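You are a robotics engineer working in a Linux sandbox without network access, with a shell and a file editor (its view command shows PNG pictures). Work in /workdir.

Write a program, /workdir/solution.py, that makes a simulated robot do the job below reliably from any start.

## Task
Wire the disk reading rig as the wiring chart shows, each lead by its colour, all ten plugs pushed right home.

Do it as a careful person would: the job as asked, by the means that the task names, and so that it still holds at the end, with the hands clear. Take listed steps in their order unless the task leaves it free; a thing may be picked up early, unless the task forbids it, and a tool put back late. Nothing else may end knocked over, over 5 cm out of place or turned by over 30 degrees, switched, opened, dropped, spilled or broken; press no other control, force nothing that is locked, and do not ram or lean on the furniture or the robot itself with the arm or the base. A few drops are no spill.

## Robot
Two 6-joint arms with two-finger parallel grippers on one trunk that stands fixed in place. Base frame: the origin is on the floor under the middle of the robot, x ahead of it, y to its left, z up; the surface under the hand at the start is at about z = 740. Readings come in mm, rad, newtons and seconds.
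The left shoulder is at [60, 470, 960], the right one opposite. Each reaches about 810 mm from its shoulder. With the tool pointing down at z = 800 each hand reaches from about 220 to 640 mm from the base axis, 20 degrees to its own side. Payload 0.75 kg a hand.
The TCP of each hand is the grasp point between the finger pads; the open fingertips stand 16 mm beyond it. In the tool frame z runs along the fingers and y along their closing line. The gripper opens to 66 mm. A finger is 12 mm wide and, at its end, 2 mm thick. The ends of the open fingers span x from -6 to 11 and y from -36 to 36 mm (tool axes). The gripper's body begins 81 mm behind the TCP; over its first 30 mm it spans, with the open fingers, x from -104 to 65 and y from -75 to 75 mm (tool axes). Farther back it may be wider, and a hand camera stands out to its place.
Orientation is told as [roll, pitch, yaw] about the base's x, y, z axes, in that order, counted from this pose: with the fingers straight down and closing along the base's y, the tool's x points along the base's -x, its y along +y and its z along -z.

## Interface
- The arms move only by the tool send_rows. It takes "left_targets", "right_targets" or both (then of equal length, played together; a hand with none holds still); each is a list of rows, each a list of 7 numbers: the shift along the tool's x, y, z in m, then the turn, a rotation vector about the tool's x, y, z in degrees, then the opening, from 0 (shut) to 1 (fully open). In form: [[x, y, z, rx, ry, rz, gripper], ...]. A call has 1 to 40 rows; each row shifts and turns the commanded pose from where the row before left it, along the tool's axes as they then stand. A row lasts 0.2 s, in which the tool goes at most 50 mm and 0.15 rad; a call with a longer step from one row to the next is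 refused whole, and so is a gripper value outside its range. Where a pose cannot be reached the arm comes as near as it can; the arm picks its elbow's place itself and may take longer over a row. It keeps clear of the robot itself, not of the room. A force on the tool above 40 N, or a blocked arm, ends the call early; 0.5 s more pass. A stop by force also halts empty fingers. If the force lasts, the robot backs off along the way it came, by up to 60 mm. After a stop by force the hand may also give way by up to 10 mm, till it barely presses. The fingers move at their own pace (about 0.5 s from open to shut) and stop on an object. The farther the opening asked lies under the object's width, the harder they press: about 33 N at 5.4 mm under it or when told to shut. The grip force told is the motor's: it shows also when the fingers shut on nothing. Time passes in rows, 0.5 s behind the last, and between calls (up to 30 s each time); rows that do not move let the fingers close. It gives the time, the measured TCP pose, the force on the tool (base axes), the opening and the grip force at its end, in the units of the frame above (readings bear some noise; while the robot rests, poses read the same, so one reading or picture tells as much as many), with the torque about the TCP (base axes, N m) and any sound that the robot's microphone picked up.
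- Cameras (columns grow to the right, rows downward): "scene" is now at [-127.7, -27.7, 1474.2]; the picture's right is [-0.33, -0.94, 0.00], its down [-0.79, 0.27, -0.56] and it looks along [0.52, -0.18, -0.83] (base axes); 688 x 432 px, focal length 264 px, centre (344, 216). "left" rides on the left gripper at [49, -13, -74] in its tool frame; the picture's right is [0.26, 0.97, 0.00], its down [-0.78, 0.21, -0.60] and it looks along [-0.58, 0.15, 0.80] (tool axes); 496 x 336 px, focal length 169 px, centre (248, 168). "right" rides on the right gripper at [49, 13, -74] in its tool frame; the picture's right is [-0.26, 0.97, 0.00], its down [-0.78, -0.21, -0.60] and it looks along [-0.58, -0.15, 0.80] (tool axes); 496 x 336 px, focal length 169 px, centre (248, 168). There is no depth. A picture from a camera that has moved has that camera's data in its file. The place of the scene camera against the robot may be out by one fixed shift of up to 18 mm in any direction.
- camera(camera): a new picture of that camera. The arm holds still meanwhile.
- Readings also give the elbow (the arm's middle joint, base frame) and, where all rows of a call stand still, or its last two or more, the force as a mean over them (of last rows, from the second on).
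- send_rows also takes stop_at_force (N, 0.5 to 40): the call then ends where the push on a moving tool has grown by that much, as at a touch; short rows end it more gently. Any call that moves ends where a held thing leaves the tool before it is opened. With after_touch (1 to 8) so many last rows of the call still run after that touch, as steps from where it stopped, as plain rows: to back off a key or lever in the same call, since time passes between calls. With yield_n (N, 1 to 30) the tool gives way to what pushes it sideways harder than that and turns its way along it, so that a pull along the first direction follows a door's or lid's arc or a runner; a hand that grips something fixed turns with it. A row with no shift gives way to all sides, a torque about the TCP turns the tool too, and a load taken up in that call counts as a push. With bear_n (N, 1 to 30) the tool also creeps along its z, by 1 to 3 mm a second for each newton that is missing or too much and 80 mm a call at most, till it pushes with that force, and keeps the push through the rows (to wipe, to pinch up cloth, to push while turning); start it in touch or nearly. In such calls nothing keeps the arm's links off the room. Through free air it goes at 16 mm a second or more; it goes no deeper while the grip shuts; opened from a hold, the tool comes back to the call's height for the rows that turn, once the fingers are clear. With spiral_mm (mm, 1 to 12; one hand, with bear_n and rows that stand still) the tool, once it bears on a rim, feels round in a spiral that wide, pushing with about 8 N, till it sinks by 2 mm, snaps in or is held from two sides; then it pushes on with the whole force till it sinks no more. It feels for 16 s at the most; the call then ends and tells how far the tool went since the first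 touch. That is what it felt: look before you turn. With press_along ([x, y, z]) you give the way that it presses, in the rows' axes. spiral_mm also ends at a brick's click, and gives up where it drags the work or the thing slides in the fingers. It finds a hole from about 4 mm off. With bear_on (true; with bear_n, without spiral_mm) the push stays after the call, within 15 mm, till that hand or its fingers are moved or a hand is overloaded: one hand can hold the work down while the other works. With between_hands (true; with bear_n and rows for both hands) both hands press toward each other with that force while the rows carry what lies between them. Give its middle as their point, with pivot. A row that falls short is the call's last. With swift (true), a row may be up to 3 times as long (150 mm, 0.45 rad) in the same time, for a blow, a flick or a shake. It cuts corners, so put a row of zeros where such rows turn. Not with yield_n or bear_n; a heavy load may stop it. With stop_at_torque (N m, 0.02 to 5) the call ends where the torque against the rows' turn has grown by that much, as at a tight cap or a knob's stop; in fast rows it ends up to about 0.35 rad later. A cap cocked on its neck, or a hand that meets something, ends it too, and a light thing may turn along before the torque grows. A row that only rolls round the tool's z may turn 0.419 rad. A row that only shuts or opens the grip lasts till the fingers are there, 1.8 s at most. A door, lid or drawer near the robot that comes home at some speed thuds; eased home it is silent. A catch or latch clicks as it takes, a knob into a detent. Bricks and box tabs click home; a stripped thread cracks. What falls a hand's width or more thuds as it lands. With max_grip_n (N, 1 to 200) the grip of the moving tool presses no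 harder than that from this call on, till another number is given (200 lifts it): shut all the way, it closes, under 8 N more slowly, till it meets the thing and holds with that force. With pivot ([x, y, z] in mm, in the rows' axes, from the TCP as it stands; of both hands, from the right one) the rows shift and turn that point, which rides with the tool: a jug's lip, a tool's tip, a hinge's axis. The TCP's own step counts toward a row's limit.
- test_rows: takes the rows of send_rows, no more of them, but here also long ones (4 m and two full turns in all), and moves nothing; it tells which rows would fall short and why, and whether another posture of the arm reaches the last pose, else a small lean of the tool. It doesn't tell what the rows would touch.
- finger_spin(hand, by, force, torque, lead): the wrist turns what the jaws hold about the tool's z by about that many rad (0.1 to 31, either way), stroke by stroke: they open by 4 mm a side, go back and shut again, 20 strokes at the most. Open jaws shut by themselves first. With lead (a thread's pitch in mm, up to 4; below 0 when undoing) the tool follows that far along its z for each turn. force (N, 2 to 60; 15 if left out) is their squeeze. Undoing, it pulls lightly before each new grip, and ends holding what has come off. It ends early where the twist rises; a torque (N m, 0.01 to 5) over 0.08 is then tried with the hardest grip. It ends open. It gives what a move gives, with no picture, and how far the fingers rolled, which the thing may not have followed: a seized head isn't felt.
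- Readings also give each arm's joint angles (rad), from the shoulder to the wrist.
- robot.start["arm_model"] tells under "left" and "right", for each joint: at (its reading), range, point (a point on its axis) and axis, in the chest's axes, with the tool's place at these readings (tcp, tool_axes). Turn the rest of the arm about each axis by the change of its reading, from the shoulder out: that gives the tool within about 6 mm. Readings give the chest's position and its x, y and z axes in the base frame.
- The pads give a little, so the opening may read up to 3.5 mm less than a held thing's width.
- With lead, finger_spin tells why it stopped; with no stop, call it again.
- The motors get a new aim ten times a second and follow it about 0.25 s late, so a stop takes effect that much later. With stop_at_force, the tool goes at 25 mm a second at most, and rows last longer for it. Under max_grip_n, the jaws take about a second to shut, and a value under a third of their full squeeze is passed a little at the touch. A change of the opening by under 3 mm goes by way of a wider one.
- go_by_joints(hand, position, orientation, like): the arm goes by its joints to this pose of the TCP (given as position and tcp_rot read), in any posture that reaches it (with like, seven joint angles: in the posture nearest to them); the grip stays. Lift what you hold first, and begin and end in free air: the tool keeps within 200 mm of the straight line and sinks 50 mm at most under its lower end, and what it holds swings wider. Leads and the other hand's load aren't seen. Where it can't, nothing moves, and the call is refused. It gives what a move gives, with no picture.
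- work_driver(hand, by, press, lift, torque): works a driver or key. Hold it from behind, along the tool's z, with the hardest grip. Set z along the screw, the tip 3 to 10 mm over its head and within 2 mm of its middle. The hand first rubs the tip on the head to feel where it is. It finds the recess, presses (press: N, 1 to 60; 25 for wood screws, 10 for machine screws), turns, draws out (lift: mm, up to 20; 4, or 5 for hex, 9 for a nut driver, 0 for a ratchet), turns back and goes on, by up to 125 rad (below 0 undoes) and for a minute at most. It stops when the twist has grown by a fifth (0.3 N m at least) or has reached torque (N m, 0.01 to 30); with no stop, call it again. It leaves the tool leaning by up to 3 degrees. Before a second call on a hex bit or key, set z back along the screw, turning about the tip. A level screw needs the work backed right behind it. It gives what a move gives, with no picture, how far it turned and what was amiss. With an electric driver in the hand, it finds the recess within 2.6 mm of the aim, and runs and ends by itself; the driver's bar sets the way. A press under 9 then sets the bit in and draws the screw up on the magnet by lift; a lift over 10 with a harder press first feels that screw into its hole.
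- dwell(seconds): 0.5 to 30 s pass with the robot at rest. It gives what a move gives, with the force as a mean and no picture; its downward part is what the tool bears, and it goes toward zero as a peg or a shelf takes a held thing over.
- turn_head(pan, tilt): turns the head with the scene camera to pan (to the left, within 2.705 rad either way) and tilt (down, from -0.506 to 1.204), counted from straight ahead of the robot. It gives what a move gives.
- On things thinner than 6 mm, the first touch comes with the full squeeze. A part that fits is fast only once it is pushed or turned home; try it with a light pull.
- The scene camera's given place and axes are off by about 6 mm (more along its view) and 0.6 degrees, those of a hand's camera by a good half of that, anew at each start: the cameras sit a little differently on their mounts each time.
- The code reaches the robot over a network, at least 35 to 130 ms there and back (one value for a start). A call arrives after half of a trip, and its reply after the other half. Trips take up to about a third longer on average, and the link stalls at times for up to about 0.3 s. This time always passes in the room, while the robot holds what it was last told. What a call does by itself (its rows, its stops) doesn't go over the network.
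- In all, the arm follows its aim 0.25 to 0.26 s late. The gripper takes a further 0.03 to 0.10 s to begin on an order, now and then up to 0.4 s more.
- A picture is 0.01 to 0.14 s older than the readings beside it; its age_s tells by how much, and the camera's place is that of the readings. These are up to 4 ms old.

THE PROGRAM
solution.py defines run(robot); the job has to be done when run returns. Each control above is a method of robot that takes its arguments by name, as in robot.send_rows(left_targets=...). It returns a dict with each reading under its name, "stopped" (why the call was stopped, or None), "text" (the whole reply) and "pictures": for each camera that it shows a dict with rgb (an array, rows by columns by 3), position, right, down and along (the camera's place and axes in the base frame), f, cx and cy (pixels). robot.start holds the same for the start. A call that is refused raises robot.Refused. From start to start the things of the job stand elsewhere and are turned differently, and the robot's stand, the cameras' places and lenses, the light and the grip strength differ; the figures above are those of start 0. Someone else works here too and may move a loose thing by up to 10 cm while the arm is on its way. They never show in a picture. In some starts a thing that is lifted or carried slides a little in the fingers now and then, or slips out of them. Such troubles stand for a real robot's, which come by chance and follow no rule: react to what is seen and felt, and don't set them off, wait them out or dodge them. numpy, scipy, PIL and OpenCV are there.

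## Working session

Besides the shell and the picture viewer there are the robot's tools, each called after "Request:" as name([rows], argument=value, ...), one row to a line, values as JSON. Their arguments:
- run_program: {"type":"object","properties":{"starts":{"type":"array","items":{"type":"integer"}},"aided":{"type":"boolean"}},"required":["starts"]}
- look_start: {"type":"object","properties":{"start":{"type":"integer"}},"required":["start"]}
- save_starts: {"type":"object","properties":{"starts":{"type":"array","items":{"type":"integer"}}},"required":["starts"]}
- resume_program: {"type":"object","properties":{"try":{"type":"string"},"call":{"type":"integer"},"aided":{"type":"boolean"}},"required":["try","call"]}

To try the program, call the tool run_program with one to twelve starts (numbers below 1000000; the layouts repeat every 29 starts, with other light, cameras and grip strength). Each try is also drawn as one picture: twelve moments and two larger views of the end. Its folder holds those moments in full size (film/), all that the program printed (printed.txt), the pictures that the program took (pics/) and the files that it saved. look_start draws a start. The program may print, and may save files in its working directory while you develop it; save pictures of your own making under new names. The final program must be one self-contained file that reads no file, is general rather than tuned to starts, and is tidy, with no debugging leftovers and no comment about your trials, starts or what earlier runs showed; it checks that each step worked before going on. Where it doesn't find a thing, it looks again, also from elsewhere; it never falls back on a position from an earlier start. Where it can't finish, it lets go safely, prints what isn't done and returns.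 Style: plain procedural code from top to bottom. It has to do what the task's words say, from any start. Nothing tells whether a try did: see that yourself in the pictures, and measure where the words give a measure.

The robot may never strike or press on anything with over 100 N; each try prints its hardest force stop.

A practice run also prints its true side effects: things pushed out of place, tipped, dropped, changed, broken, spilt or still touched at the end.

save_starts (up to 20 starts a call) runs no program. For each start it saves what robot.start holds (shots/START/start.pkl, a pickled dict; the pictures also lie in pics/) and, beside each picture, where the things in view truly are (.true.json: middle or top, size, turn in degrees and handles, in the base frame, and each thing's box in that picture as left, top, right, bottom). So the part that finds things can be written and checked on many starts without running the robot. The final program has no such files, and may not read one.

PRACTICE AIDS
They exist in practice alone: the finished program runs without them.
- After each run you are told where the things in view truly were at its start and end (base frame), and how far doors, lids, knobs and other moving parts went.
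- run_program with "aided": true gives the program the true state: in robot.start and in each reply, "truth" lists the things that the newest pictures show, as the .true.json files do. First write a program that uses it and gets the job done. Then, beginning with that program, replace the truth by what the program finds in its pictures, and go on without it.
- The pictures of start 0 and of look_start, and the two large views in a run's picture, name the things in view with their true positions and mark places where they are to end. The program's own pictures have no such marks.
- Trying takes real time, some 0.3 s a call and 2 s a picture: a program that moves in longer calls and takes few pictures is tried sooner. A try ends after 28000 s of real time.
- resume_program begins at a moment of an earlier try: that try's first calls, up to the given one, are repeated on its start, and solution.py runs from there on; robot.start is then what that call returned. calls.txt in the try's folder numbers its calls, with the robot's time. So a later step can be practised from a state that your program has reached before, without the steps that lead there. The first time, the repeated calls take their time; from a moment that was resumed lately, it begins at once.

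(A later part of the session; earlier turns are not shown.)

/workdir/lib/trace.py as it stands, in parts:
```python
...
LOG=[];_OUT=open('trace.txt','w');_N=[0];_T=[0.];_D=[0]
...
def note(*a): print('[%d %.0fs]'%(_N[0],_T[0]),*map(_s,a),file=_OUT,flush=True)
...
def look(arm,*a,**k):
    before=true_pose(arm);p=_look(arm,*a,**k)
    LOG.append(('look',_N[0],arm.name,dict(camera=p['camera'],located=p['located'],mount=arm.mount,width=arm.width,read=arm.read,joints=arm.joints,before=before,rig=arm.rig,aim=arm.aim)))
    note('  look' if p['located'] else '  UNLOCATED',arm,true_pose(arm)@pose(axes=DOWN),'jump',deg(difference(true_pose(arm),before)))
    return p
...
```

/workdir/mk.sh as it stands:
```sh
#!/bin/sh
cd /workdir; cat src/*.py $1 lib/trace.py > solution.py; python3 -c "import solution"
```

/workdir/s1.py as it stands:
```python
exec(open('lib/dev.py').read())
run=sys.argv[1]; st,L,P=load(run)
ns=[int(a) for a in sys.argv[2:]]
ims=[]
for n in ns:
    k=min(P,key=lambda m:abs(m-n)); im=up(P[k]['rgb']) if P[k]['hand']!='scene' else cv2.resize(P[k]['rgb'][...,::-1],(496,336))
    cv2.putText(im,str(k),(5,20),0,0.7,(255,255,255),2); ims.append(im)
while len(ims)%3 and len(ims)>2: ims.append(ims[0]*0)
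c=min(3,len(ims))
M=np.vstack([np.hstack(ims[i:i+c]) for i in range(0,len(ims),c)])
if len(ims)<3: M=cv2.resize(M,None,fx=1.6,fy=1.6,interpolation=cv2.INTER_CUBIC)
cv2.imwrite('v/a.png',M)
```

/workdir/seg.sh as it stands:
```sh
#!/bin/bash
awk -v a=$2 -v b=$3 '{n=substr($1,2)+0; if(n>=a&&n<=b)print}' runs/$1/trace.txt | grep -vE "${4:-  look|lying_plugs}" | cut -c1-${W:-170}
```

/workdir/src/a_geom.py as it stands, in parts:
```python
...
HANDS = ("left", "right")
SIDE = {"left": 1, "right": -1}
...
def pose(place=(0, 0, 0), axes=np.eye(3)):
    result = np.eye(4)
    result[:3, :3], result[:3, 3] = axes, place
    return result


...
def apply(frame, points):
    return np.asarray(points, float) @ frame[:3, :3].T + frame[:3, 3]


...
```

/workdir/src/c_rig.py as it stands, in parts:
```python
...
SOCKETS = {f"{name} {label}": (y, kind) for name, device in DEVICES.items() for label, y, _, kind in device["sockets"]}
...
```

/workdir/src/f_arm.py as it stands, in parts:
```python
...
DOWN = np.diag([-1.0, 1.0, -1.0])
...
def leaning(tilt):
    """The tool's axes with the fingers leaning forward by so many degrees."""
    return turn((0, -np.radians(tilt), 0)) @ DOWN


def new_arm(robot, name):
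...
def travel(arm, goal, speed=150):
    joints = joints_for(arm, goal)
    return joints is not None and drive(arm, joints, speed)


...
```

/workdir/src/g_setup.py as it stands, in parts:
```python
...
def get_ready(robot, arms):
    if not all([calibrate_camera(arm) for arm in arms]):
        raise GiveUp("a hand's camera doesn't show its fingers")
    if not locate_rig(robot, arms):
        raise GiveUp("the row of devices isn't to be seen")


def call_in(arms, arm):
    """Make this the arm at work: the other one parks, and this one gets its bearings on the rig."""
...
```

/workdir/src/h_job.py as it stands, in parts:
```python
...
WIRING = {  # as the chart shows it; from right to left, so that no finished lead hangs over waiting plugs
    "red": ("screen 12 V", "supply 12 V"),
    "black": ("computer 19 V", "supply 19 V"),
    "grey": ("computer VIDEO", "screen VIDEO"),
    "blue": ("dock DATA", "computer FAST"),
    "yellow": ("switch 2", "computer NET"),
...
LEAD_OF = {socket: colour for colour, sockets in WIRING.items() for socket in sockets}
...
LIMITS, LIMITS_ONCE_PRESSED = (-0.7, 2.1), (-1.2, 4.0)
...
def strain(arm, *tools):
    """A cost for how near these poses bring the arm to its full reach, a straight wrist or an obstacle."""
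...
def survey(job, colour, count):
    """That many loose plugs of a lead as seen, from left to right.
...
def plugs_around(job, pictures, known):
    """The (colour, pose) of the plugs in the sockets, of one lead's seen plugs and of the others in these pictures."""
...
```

View /workdir/v/a.png

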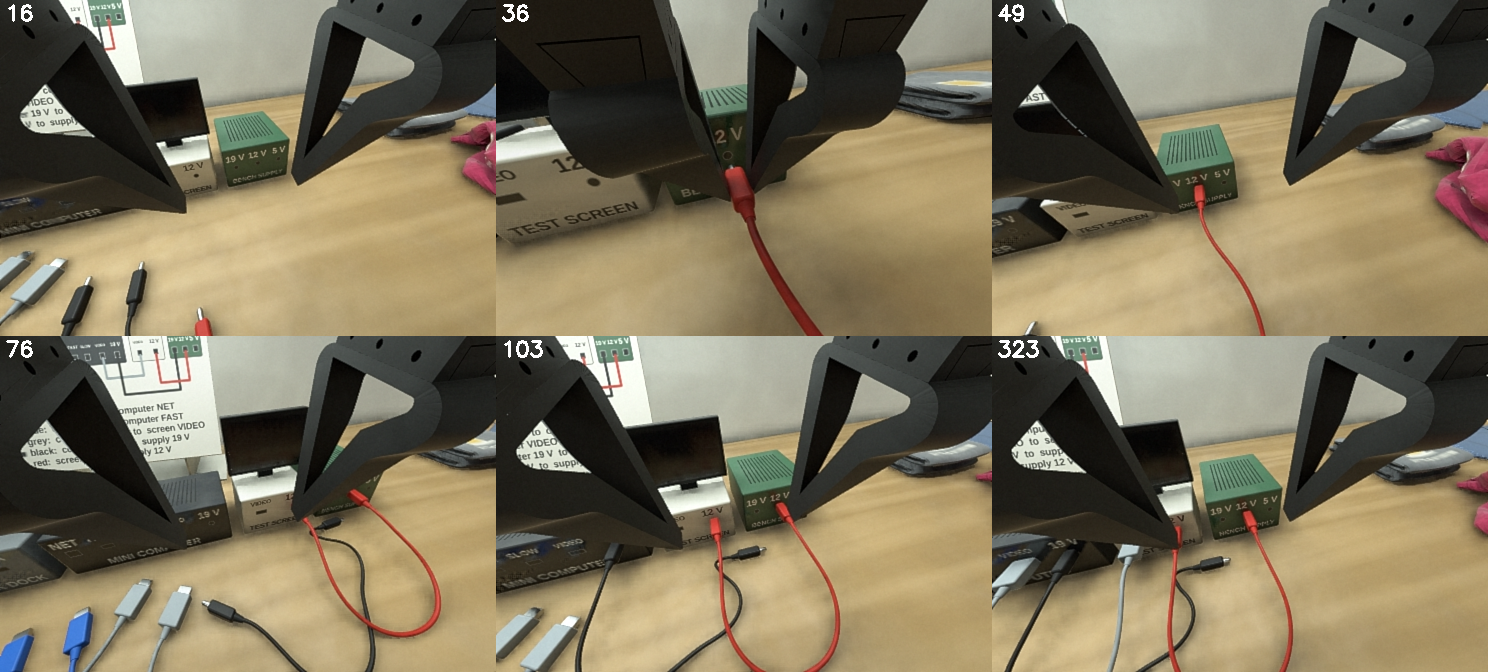

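```bash
cd /workdir && python3 s1.py 016_start29 62 66 87 110 130 145 174 204 249
```

```text
(no output)
```

View /workdir/v/a.png

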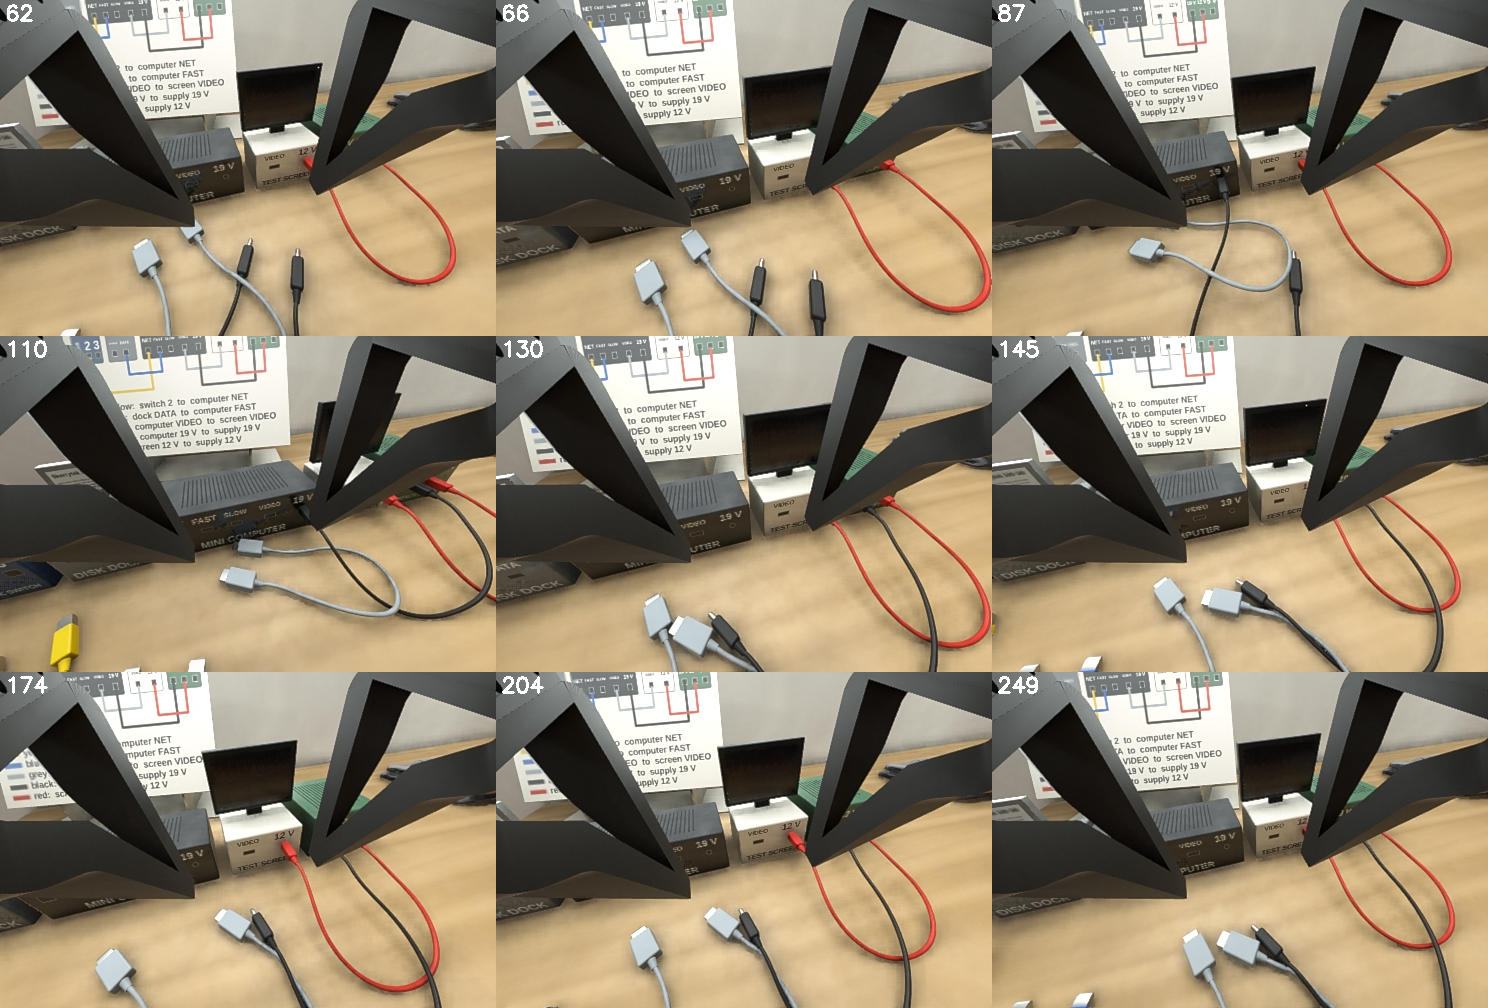

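```bash
cd /workdir && W=150 ./seg.sh 016_start14 60 130 'look|settle|lying|REPLY|in_socket|check_hold|push' ; python3 s1.py 016_start14 64 68 89 129 277 535; cp v/a.png v/b.png;  W=150 ./seg.sh 016_start36 243 400 'look|settle|lying|REPLY|in_socket|check_hold|push'; python3 s1.py 016_start36 247 295 320; python3 -c "
import cv2,numpy as np;cv2.imwrite('v/a.png',np.vstack([cv2.imread('v/b.png'),cv2.imread('v/a.png')]))"
```

```text
[70 104s] survey black 2 (([-48.6 -82.1 -34. ], pic70, cover 0, 14), ([ -78.5 -133. -37.4], pic70, cover 0, 0)) 
[70 104s] choose_grip black L tilt 33 back 15 open 25 lift 2.0 [-48.6 -82.1 -34. ] computer 19 V
[79 120s] grip black [-0.7 0. -0.4 0. 0.1 0. ] width 10.90 (1.00, 0.94) q [ 1.3 -0.4 0.4]
[89 134s] plug_in computer 19 V OK
[98 144s] survey black 1 (([ -77.6 -135.1 -28.6], pic98, cover 0, 1)) 
[98 144s] choose_grip black R tilt 24 back 11 open 19 lift 1.9 [ -77.6 -135.1 -28.6] supply 19 V
[111 165s] grip black [-0.7 0. 0.4 0. 0. 0. ] width 10.90 (1.00, 0.99) q [ 0.9 -0.4 1.2]
[120 178s] plug_in supply 19 V OK
[129 191s] survey grey 2 (([-85.8 45.8 40.6], pic129, cover 0, 5), ([-82.1 -57.8 51.8], pic129, cover 0, 2)) 
[129 191s] choose_grip NONE
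[129 191s] choose_move grey MOVE [-82.1 -57.8 51.8] NONE
[243 339s] press_home REPRESS computer VIDEO True
[249 349s] survey blue 2 (([-75.3 124.6 -9.3], pic249, cover 0, 8), ([-69.5 75.6 -8. ], pic249, cover 0, 5)) 
[249 349s] choose_grip blue L tilt 30 back 15 open 30 lift 2.0 [-69.5 75.6 -8. ] computer FAST
[258 362s] grip blue [0.3 0. 0.3 0. 0.2 0. ] width 16.10 (1.00, 0.90) q [ 1.4 -0.7 0.7]
[267 374s] plug_in computer FAST OK
[272 379s] survey blue 1 (([-66.9 132.3 -3.9], pic272, cover 0, 7)) 
[272 379s] choose_grip blue L tilt 18 back 15 open 24 lift 2.0 [-66.9 132.3 -3.9] dock DATA
[281 390s] grip blue [-1.3 0. -1. 0. 0.4 0. ] width 16.10 (1.00, 0.88) q [ 1.4 -0.4 0.8]
[290 404s] plug_in dock DATA OK
[297 411s] survey yellow 2 (([-80.2 225.9 10.5], pic297, cover 0, 4), ([-31.1 192.9 16.2], pic297, cover 0, 12)) 
[297 411s] choose_grip yellow L tilt 21 back 15 open 28 lift 2.0 [-80.2 225.9 10.5] switch 2
[306 422s] grip yellow [-1. 0. -0.2 0. 0.2 0. ] width 13.20 (1.00, 0.90) q [ 1.7 -0.6 0.7]
[315 435s] plug_in switch 2 OK
[320 439s] survey yellow 1 (([-25.2 196.4 11.5], pic320, cover 1, 0)) 
[320 439s] choose_grip NONE
[320 439s] choose_move yellow MOVE [-25.2 196.4 11.5] NONE
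[329 450s]   FORCE L [-8.5 11.1 0.9]
[356 483s] survey yellow 1 (([-25.2 196.8 9.9], pic356, cover 1, 12)) 
[356 483s] choose_grip NONE
[356 483s] choose_move yellow MOVE [-25.2 196.8 9.9] NONE
[386 517s] survey yellow 1 (([-25.1 197.9 -0.1], pic386, cover 3, 2)) 
[386 517s] choose_grip yellow L tilt 27 back 15 open 22 lift 4.7 [-25.1 197.9 -0.1] computer NET
[400 538s] grip yellow [ 0.6 0. 0.5 0. -0.1 0. ] width 13.20 (1.00, 0.60) q [ 1.6 -0.7 0.6]
```

View /workdir/v/a.png

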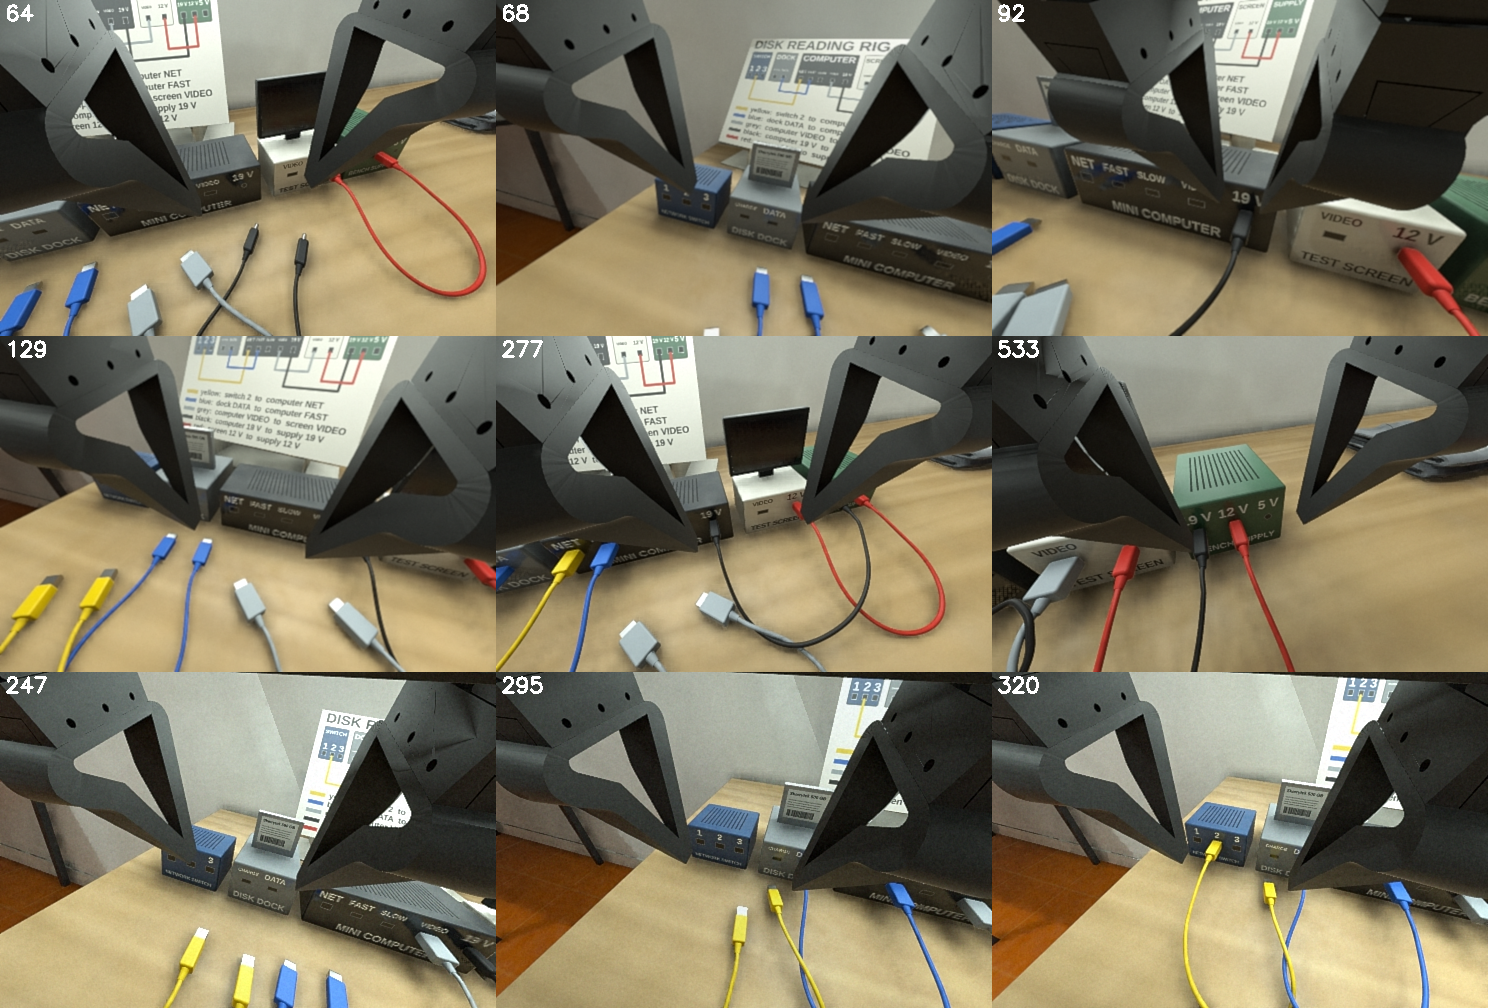

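```bash
cd /workdir && cat src/d_plug.py
```

```text
# ---------------------------------------------------------------- plugs in a picture
# A plug's frame: the origin is where the metal tip leaves the body, x runs along the tip and z up.

PLUGS = {  # the body's length, width and height, its corners' radius and the tip's length
    "yellow": (30.3, 14.0, 13.0, 2.3, 12.5),
    "blue": (31.7, 16.7, 10.3, 2.0, 9.5),
    "grey": (32.5, 20.5, 12.3, 2.1, 8.5),
    "black": (29.6, 11.8, 11.8, 3.0, 10.5),
    "red": (29.6, 11.8, 11.8, 3.0, 10.5),
}
CABLE = 4.0
LEAD_AREA = np.array([(-330, -450), (-3, 372)])  # the corners of the table's part in front of the devices
CORNERS = np.array([(x, y, z) for x in (-1, 1) for y in (-1, 1) for z in (-1, 1)])
OCTANT = unit(np.array([(x, y, 3 - x - y) for x in range(4) for y in range(4 - x)], float))
RING = np.array([(0, np.cos(a), np.sin(a)) for a in np.arange(16) * np.pi / 8])


def cone(x0, radius0, x1, radius1):
    return np.r_[RING * radius0 + [x0, 0, 0], RING * radius1 + [x1, 0, 0]]


def plug_parts(colour):
    """Points whose hulls are the body, the boot and the start of the cable."""
    length, width, height, radius, _ = PLUGS[colour]
    body = CORNERS[:, None] * (np.array([length, width, height]) / 2 - radius + radius * OCTANT)
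    return [body.reshape(-1, 3) - [length / 2, 0, 0], cone(-length, 3.9, -length - 13, 2.3),
            cone(-length - 13, 2, -length - 24, 2)]


def on_level(picture, pixels, height):
    """Where the lines of sight through these pixels come down to that height."""
    camera = picture["camera"]
    flat = (pixels + 0.5 - np.array([picture["cx"], picture["cy"]])) / picture["f"]
    rays = flat @ camera[:3, :2].T + camera[:3, 2]
    return camera[:3, 3] + rays * (height - camera[2, 3]) / np.minimum(rays[..., 2:], -1e-3)


def likeness(picture, colour):
    """From 0 to 1 for each pixel, how like the lead's colour it is. The table serves as white card."""
    if "tones" not in picture:
        logs = np.log(blur(picture["rgb"], 0.6) + 10)
        spots = on_level(picture, np.indices(logs.shape[:2])[::-1].transpose(1, 2, 0), 0)
        table = (abs(spots[..., 0] + 130) < 120) & (abs(spots[..., 1]) < 350) & (picture["fingers"] == 0)
        wood = np.median(logs[table], axis=0) if table.sum() > 500 else np.log([200, 170, 120])
        picture["tones"] = (logs - wood).astype(np.float32)
    r, g, b = np.moveaxis(picture["tones"], -1, 0)
    tests = {
        "yellow": [(g - b - 0.3) / 0.5, (0.6 - r + g) / 0.3],
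        "blue": [(b - r - 0.85) / 0.4],
        "grey": [(b - r - 0.12) / 0.2, (1.05 - b + r) / 0.25, (g + 1.0) / 0.3, (0.15 - r + g) / 0.1],
        "black": [(-r - 0.55) / 0.35, (-b - 0.1) / 0.3, (0.5 - r + g) / 0.2, (0.5 - g + b) / 0.2],
        "red": [(r - g - 0.25) / 0.4],
        "wood": [(0.25 - abs(r - g)) / 0.1, (0.3 - abs(b - r)) / 0.15, (g + 1.1) / 0.3],
    }
    like = np.clip(np.min(tests[colour], axis=0), 0, 1)
    if colour == "black":  # the fingers and the faces are as dark, but brown or green
        like *= 0.5 + 0.5 * np.clip(np.minimum((b - r - 0.12) / 0.15, (0.28 + r + b - 2 * g) / 0.14), 0, 1)
    return like


def outline_points(picture, plug, parts):
    """Points of the plug, in its own frame, that lie on its outline, and their normals in the picture."""
    pixels = [project(picture, apply(inverse(picture["camera"]) @ plug, part)).astype(np.float32) for part in parts]
    hulls = [cv2.convexHull(p, returnPoints=False)[:, 0] for p in pixels]
    found = []
    for own, other in ((0, 1), (1, 0)):
        loop = np.r_[hulls[own], hulls[own][0]]
        sides = np.diff(pixels[own][loop], axis=0)
        run = np.r_[0, np.cumsum(np.linalg.norm(sides, axis=1))]
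        for at in np.arange(0, run[-1], max(1.0, run[-1] / 110)):
            k = np.searchsorted(run, at, "right") - 1
            share = (at - run[k]) / (run[k + 1] - run[k])
            point = parts[own][loop[k]] * (1 - share) + parts[own][loop[k + 1]] * share
            pixel = (pixels[own][loop[k]] + share * sides[k]).tolist()
            covered = cv2.pointPolygonTest(pixels[other][hulls[other]], pixel, True) > -1.5
            if not covered and point[0] > parts[1][:, 0].min() + 1:
                found.append([*point, sides[k, 1], -sides[k, 0], 0.4 if own else 1])
    found = np.reshape(found, (-1, 6))
    return found[:, :3], unit(found[:, 3:5]), found[:, 5]


def behind_fingers(picture, points):
    """Which of these points the fingers hide from the picture's camera."""
    if "tool" not in picture:
        return np.zeros(len(points), bool)
    ends, eye = apply(inverse(picture["tool"]), points), (inverse(picture["tool"]) @ picture["camera"])[:3, 3]
    x, y, z = (ends + np.linspace(0.02, 0.6, 30)[:, None, None] * (eye - ends)).T
    rise = 16.5 - z
    inside = (rise > 0) & (x > -6 - 0.37 * rise) & (x < 6 + 0.18 * rise) & (abs(y) > picture["width"] / 2 + 0.11 * rise)
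    masked = sample(picture["fingers"], project(picture, apply(inverse(picture["camera"]), points))) > 0
    return np.where(np.linalg.norm(ends - [0, 0, 16], axis=1) < 36, inside.any(1), masked)


def fit_plug(picture, colour, plug, prior, reaches=(4, 2.5, 2)):
    """Fit a plug's outline to the picture, from a pose near it, with the prior in the plug's axes.

    Gives the pose, the share of the outline that is in view and the share of that which fits.
    """
    parts, like, image = plug_parts(colour), likeness(picture, colour), blur(picture["rgb"], 0.6)
    to_camera = inverse(picture["camera"])
    middle = pose((-PLUGS[colour][0] / 2, 0, 0))
    state = np.zeros(6)

    def placed(s):
        return plug @ middle @ nudge(s) @ inverse(middle)

    for reach in reaches:
        points, normals, worth = outline_points(picture, placed(state), parts)
        pixels = project(picture, apply(to_camera @ placed(state), points))
        seen = in_picture(picture, pixels, 3) & ~behind_fingers(picture, apply(placed(state), points))
        if seen.sum() < 8:
            return plug, 0.0, 0.0
        steps = np.arange(-reach, reach + 0.1, 0.5)
        across = normals[:, None]
        line = pixels[:, None] + steps[:, None] * across
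        change = np.linalg.norm(sample(image, line + 0.7 * across) - sample(image, line - 0.7 * across), axis=-1)
        border = sample(like, line - 1.4 * across) - sample(like, line + 1.4 * across)
        offsets, heights = peak_offsets(change * np.clip(border / 0.4, 0, 1), steps)
        weights = np.clip(heights / (6 if colour == "black" else 12), 0, 1) * seen
        state, _ = robust_step(
            lambda s: ((project(picture, apply(to_camera @ placed(s), points)) - pixels) * normals).sum(1) - offsets,
            state, weights * worth / 8, max(0.3, reach / 7), prior)
    fits = (abs(offsets) < 1.2) & (weights > 0.4)
    return placed(state), np.average(seen, weights=worth), np.average(fits, weights=worth * seen)


def lying_plugs(picture, colour, reach=330):
    """The plugs of a colour that lie on the table in view: (pose, quality) pairs, the best first."""
    length, width, height, _, tip = PLUGS[colour]
    camera, cell, half = picture["camera"], 1.5, 40
    ticks = np.arange(-reach, reach, cell)
    ground = np.stack(np.meshgrid(ticks + camera[0, 3], ticks + camera[1, 3], height / 2), -1)[:, :, 0]
    pixels = project(picture, apply(inverse(camera), ground))
    seen = in_picture(picture, pixels) & (sample(picture["fingers"], pixels) == 0) & (ground[..., 0] < -3)
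    seen &= apply(inverse(camera), ground)[..., 2] > 20
    like = sample(likeness(picture, colour), pixels) * seen
    votes = np.pad((2 * like - 1) * seen, 2 * half).astype(np.float32)
    thick = blur(like, 4 / cell)
    thick[blur(sample(likeness(picture, "wood"), pixels) * seen, 10) < 0.2 * blur(seen, 10)] = 0
    thick[np.linalg.norm(ground - camera[:3, 3], axis=-1) > 3.5 * camera[2, 3]] = 0
    thick[np.any((ground[..., :2] < LEAD_AREA[0]) | (ground[..., :2] > LEAD_AREA[1]), axis=-1)] = 0
    parts = [part + [length / 2, 0, 0] for part in plug_parts(colour)]
    metal = CORNERS * [tip / 2, width / 2 - 2, 2.5] + [(length + tip) / 2, 0, 0]
    found = []
    for _ in range(14):
        row, column = np.unravel_index(thick.argmax(), thick.shape)
        if thick[row, column] < 0.55:
            break
        cv2.circle(thick, (int(column), int(row)), int(16 / cell), 0, -1)
        around = votes[row + half - 8:row + 3 * half + 9, column + half - 8:column + 3 * half + 9]
        best = (0.0, None)
        for yaw in np.radians(np.arange(0, 360, 8)):
            there = pose(ground[row, column], turn((0, 0, yaw)))
            masks = np.zeros((4, 2 * half + 1, 2 * half + 1), np.uint8)
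            for mask, part in zip(masks, parts + [metal]):
                rays = apply(there, part) - camera[:3, 3]
                spots = camera[:3, 3] + rays * (height / 2 - camera[2, 3]) / rays[:, 2:]
                fill_hull(mask, (spots - there[:3, 3])[:, :2] / cell + half)
            tail = (masks[1] | masks[2]) > masks[0]
            rim = cv2.dilate(masks.max(0), np.ones((7, 7), np.uint8)) > masks[:4 if colour == "grey" else 3].max(0)
            stamp = 0.4 * masks[0] / masks[0].sum() + 0.15 * tail / max(tail.sum(), 1) - 0.45 * rim / rim.sum()
            _, score, _, at = cv2.minMaxLoc(cv2.matchTemplate(around, stamp.astype(np.float32), cv2.TM_CCORR))
            score *= 1 if np.cos(yaw) > -0.2 else 0.85  # plugs seldom point away from the devices
            if score > best[0]:
                best = (score, pose((*(np.array(at) - 8) * cell, 0)) @ there @ pose((length / 2, 0, 0)))
        if best[0] > 0.4:
            plug, in_view, fitting = fit_plug(picture, colour, best[1], within(4, 4, 0.3, 1, 1, 8))
            found.append((plug, min(1, in_view / 0.8) * fitting * best[0]))
    kept = []
    for plug, quality in sorted(found, key=lambda pair: -pair[1]):
        middles = [apply(p, (-length / 2, 0, 0)) for p in [plug] + [other for other, _ in kept]]
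        if quality > 0.2 and all(np.linalg.norm(m - middles[0]) > 11 for m in middles[1:]):
            kept.append((plug, quality))
    return kept


def seen_at(picture, image, points, unseen):
    """An image's values at points over the table, or the given value where the picture doesn't show the table."""
    pixels = project(picture, apply(inverse(picture["camera"]), points))
    seen = in_picture(picture, pixels) & (sample(picture["fingers"], pixels) == 0)
    return np.where(seen & (on_level(picture, pixels, 0)[..., 0] < -6), sample(image, pixels), unseen)


def follow_cable(picture, colour, plug):
    """Poses 6 mm apart along a lying plug's cable, each with its x pointing toward the plug."""
    like = blur(likeness(picture, colour), 1)
    links = [plug @ pose((-PLUGS[colour][0] - 13, 0, 0))]
    for k in range(15):
        ahead = [(-x, 0, max(2.5, 6 - k) - plug[2, 3]) for x in (4, 6, 8, 11)]
        bends = [(links[-1] @ pose(axes=turn((0, 0, bend))), bend ** 2 / 3) for bend in np.linspace(-0.6, 0.6, 25)]
        scores = [seen_at(picture, like, apply(link, ahead), 0).mean() - cost for link, cost in bends]
        if max(scores) < 0.3:
            break
        links.append(bends[np.argmax(scores)][0] @ pose((-6, 0, 0)))
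    return links[1:]


def study(picture, colour, plug):
    """A lying plug as seen: with its cable, and with a map of what else there is on the table."""
    _, width, height, _, tip = PLUGS[colour]
    cable = follow_cable(picture, colour, plug)
    parts = [apply(plug, part) for part in plug_parts(colour)[:2] + [CORNERS * [tip, width / 2 - 1, height / 2 - 1]]]
    parts += [apply(link, cone(7, 2.5, -1, 2.5) + [0, 0, max(2.5, 6 - k) - plug[2, 3]]) for k, link in enumerate(cable)]
    body, own = np.zeros((2, *picture["fingers"].shape), np.uint8)
    for mask, part in [(body, parts[0])] + [(own, part) for part in parts]:
        fill_hull(mask, project(picture, apply(inverse(picture["camera"]), part)))
    likes = {other: likeness(picture, other) for other in PLUGS}
    dark_lines = cv2.morphologyEx(picture["tones"][..., 1], cv2.MORPH_BLACKHAT, np.ones((9, 9), np.uint8))
    beside = np.maximum(3 * np.max(list(likes.values()), axis=0) - 1, 5 * dark_lines - 2)
    alike = ("grey", "black") if colour in ("grey", "black") else (colour,)
    on_top = 3 * (np.max([like for other, like in likes.items() if other not in alike], axis=0) - likes[colour]) - 1
    edge = np.ones((5, 5), np.uint8)
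    clutter = np.clip(beside * (1 - cv2.dilate(own, edge)) + on_top * cv2.erode(body, edge), 0, 1)
    return SimpleNamespace(colour=colour, plug=plug, picture=picture, cable=cable, clutter=clutter)


def clutter_in(seen, frame, first, last, half_width):
    """How many square mm of a patch of the table, given in that frame, have something else on or over them."""
    patch = [(x, y, 0) for x in np.arange(first, last, 1.5) for y in np.arange(-half_width, half_width, 1.5)]
    spots = apply(frame, patch) * [1, 1, 0]
    return 2.25 * max(seen_at(seen.picture, seen.clutter, spots + [0, 0, z], 0.03).sum() for z in (3, 12))


def cover(seen):
    length, width, _, _, tip = PLUGS[seen.colour]
    return clutter_in(seen, seen.plug, -length, tip, width / 2)
```

```bash
cd /workdir && cp -r src old/src_016 && cat > e1.py <<'E'


def overview(job, x, y, z, tilts):
    side = apply(job.arms[0].rig, (x, y, z))[1]
    for arm in sorted(job.arms, key=lambda a: 160 * a.parked - side * SIDE[a.name]):
        if call_in(job.arms, arm):
            break
    for aside in range(0, 400, 20):
        for tilt in tilts:
            tool = pose((x, y + aside * SIDE[arm.name], z), leaning(tilt))
            if strain(arm, tool) < 2:
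                travel(arm, tool, 180)
                note('overview', arm, tool@pose(axes=DOWN), tilt, aside)
                return look(arm)


def run(robot):
    job = SimpleNamespace(
        arms=[new_arm(robot, name) for name in HANDS], filled=set(), home=set(),
        limits=dict.fromkeys(LEAD_OF, LIMITS), misses=Counter(), shifts=Counter(),
        hints={colour: (-100, np.mean([SOCKETS[s][0] for s in sockets])) for colour, sockets in WIRING.items()})
    get_ready(robot, job.arms)
    for colour in WIRING:
        loose = survey(job, colour, 2)
        x, y, _ = apply(loose[0].plug, (-100, 0, 0))
        pic = overview(job, np.clip(x, -240, -150), y, 175, (0, 8, 16, 26))
        others = plugs_around(job, [s.picture for s in loose] + [pic], loose)
        LOG.append(('ov', pic['call'], colour, ([s.plug for s in loose], others)))
E
./mk.sh e1.py; python3 - <<'E'
import re,glob,collections
W=collections.defaultdict(list)
for f in sorted(glob.glob('/workdir/runs/01[156]*/trace.txt')):
    for l in open(f):
        m=re.search(r'\] grip (\w+) (FAILED|\[.*?\]) width ([\d.]+)',l)
        if m: W[m[1]].append((float(m[3]),f.split('/')[-2]))
for c,v in W.items():
    print(c,sorted(collections.Counter(w for w,_ in v).items()))
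E
```

```text
red [(2.3, 1), (10.6, 1), (10.7, 2), (10.8, 16), (10.9, 12), (11.0, 20), (11.1, 2), (11.2, 1), (12.5, 1), (12.7, 1), (12.8, 1), (13.0, 1)]
grey [(1.7, 2), (1.8, 1), (1.9, 1), (2.0, 1), (2.1, 1), (2.2, 2), (2.5, 1), (3.0, 1), (3.1, 2), (3.2, 1), (3.4, 2), (3.6, 2), (4.1, 1), (4.2, 1), (19.7, 1), (19.8, 23), (19.9, 22), (20.0, 21), (20.1, 10), (20.2, 2), (21.3, 1), (28.8, 1), (34.9, 1), (36.5, 1), (36.6, 1), (36.8, 1), (42.4, 1)]
black [(2.6, 2), (2.7, 2), (2.9, 5), (3.1, 1), (10.6, 1), (10.7, 5), (10.8, 11), (10.9, 21), (11.0, 24), (11.1, 1), (27.8, 1)]
blue [(2.9, 1), (15.7, 1), (15.8, 21), (15.9, 11), (16.0, 21), (16.1, 5), (16.2, 1)]
yellow [(12.7, 2), (12.8, 15), (12.9, 18), (13.0, 18), (13.1, 4), (13.2, 4)]
```

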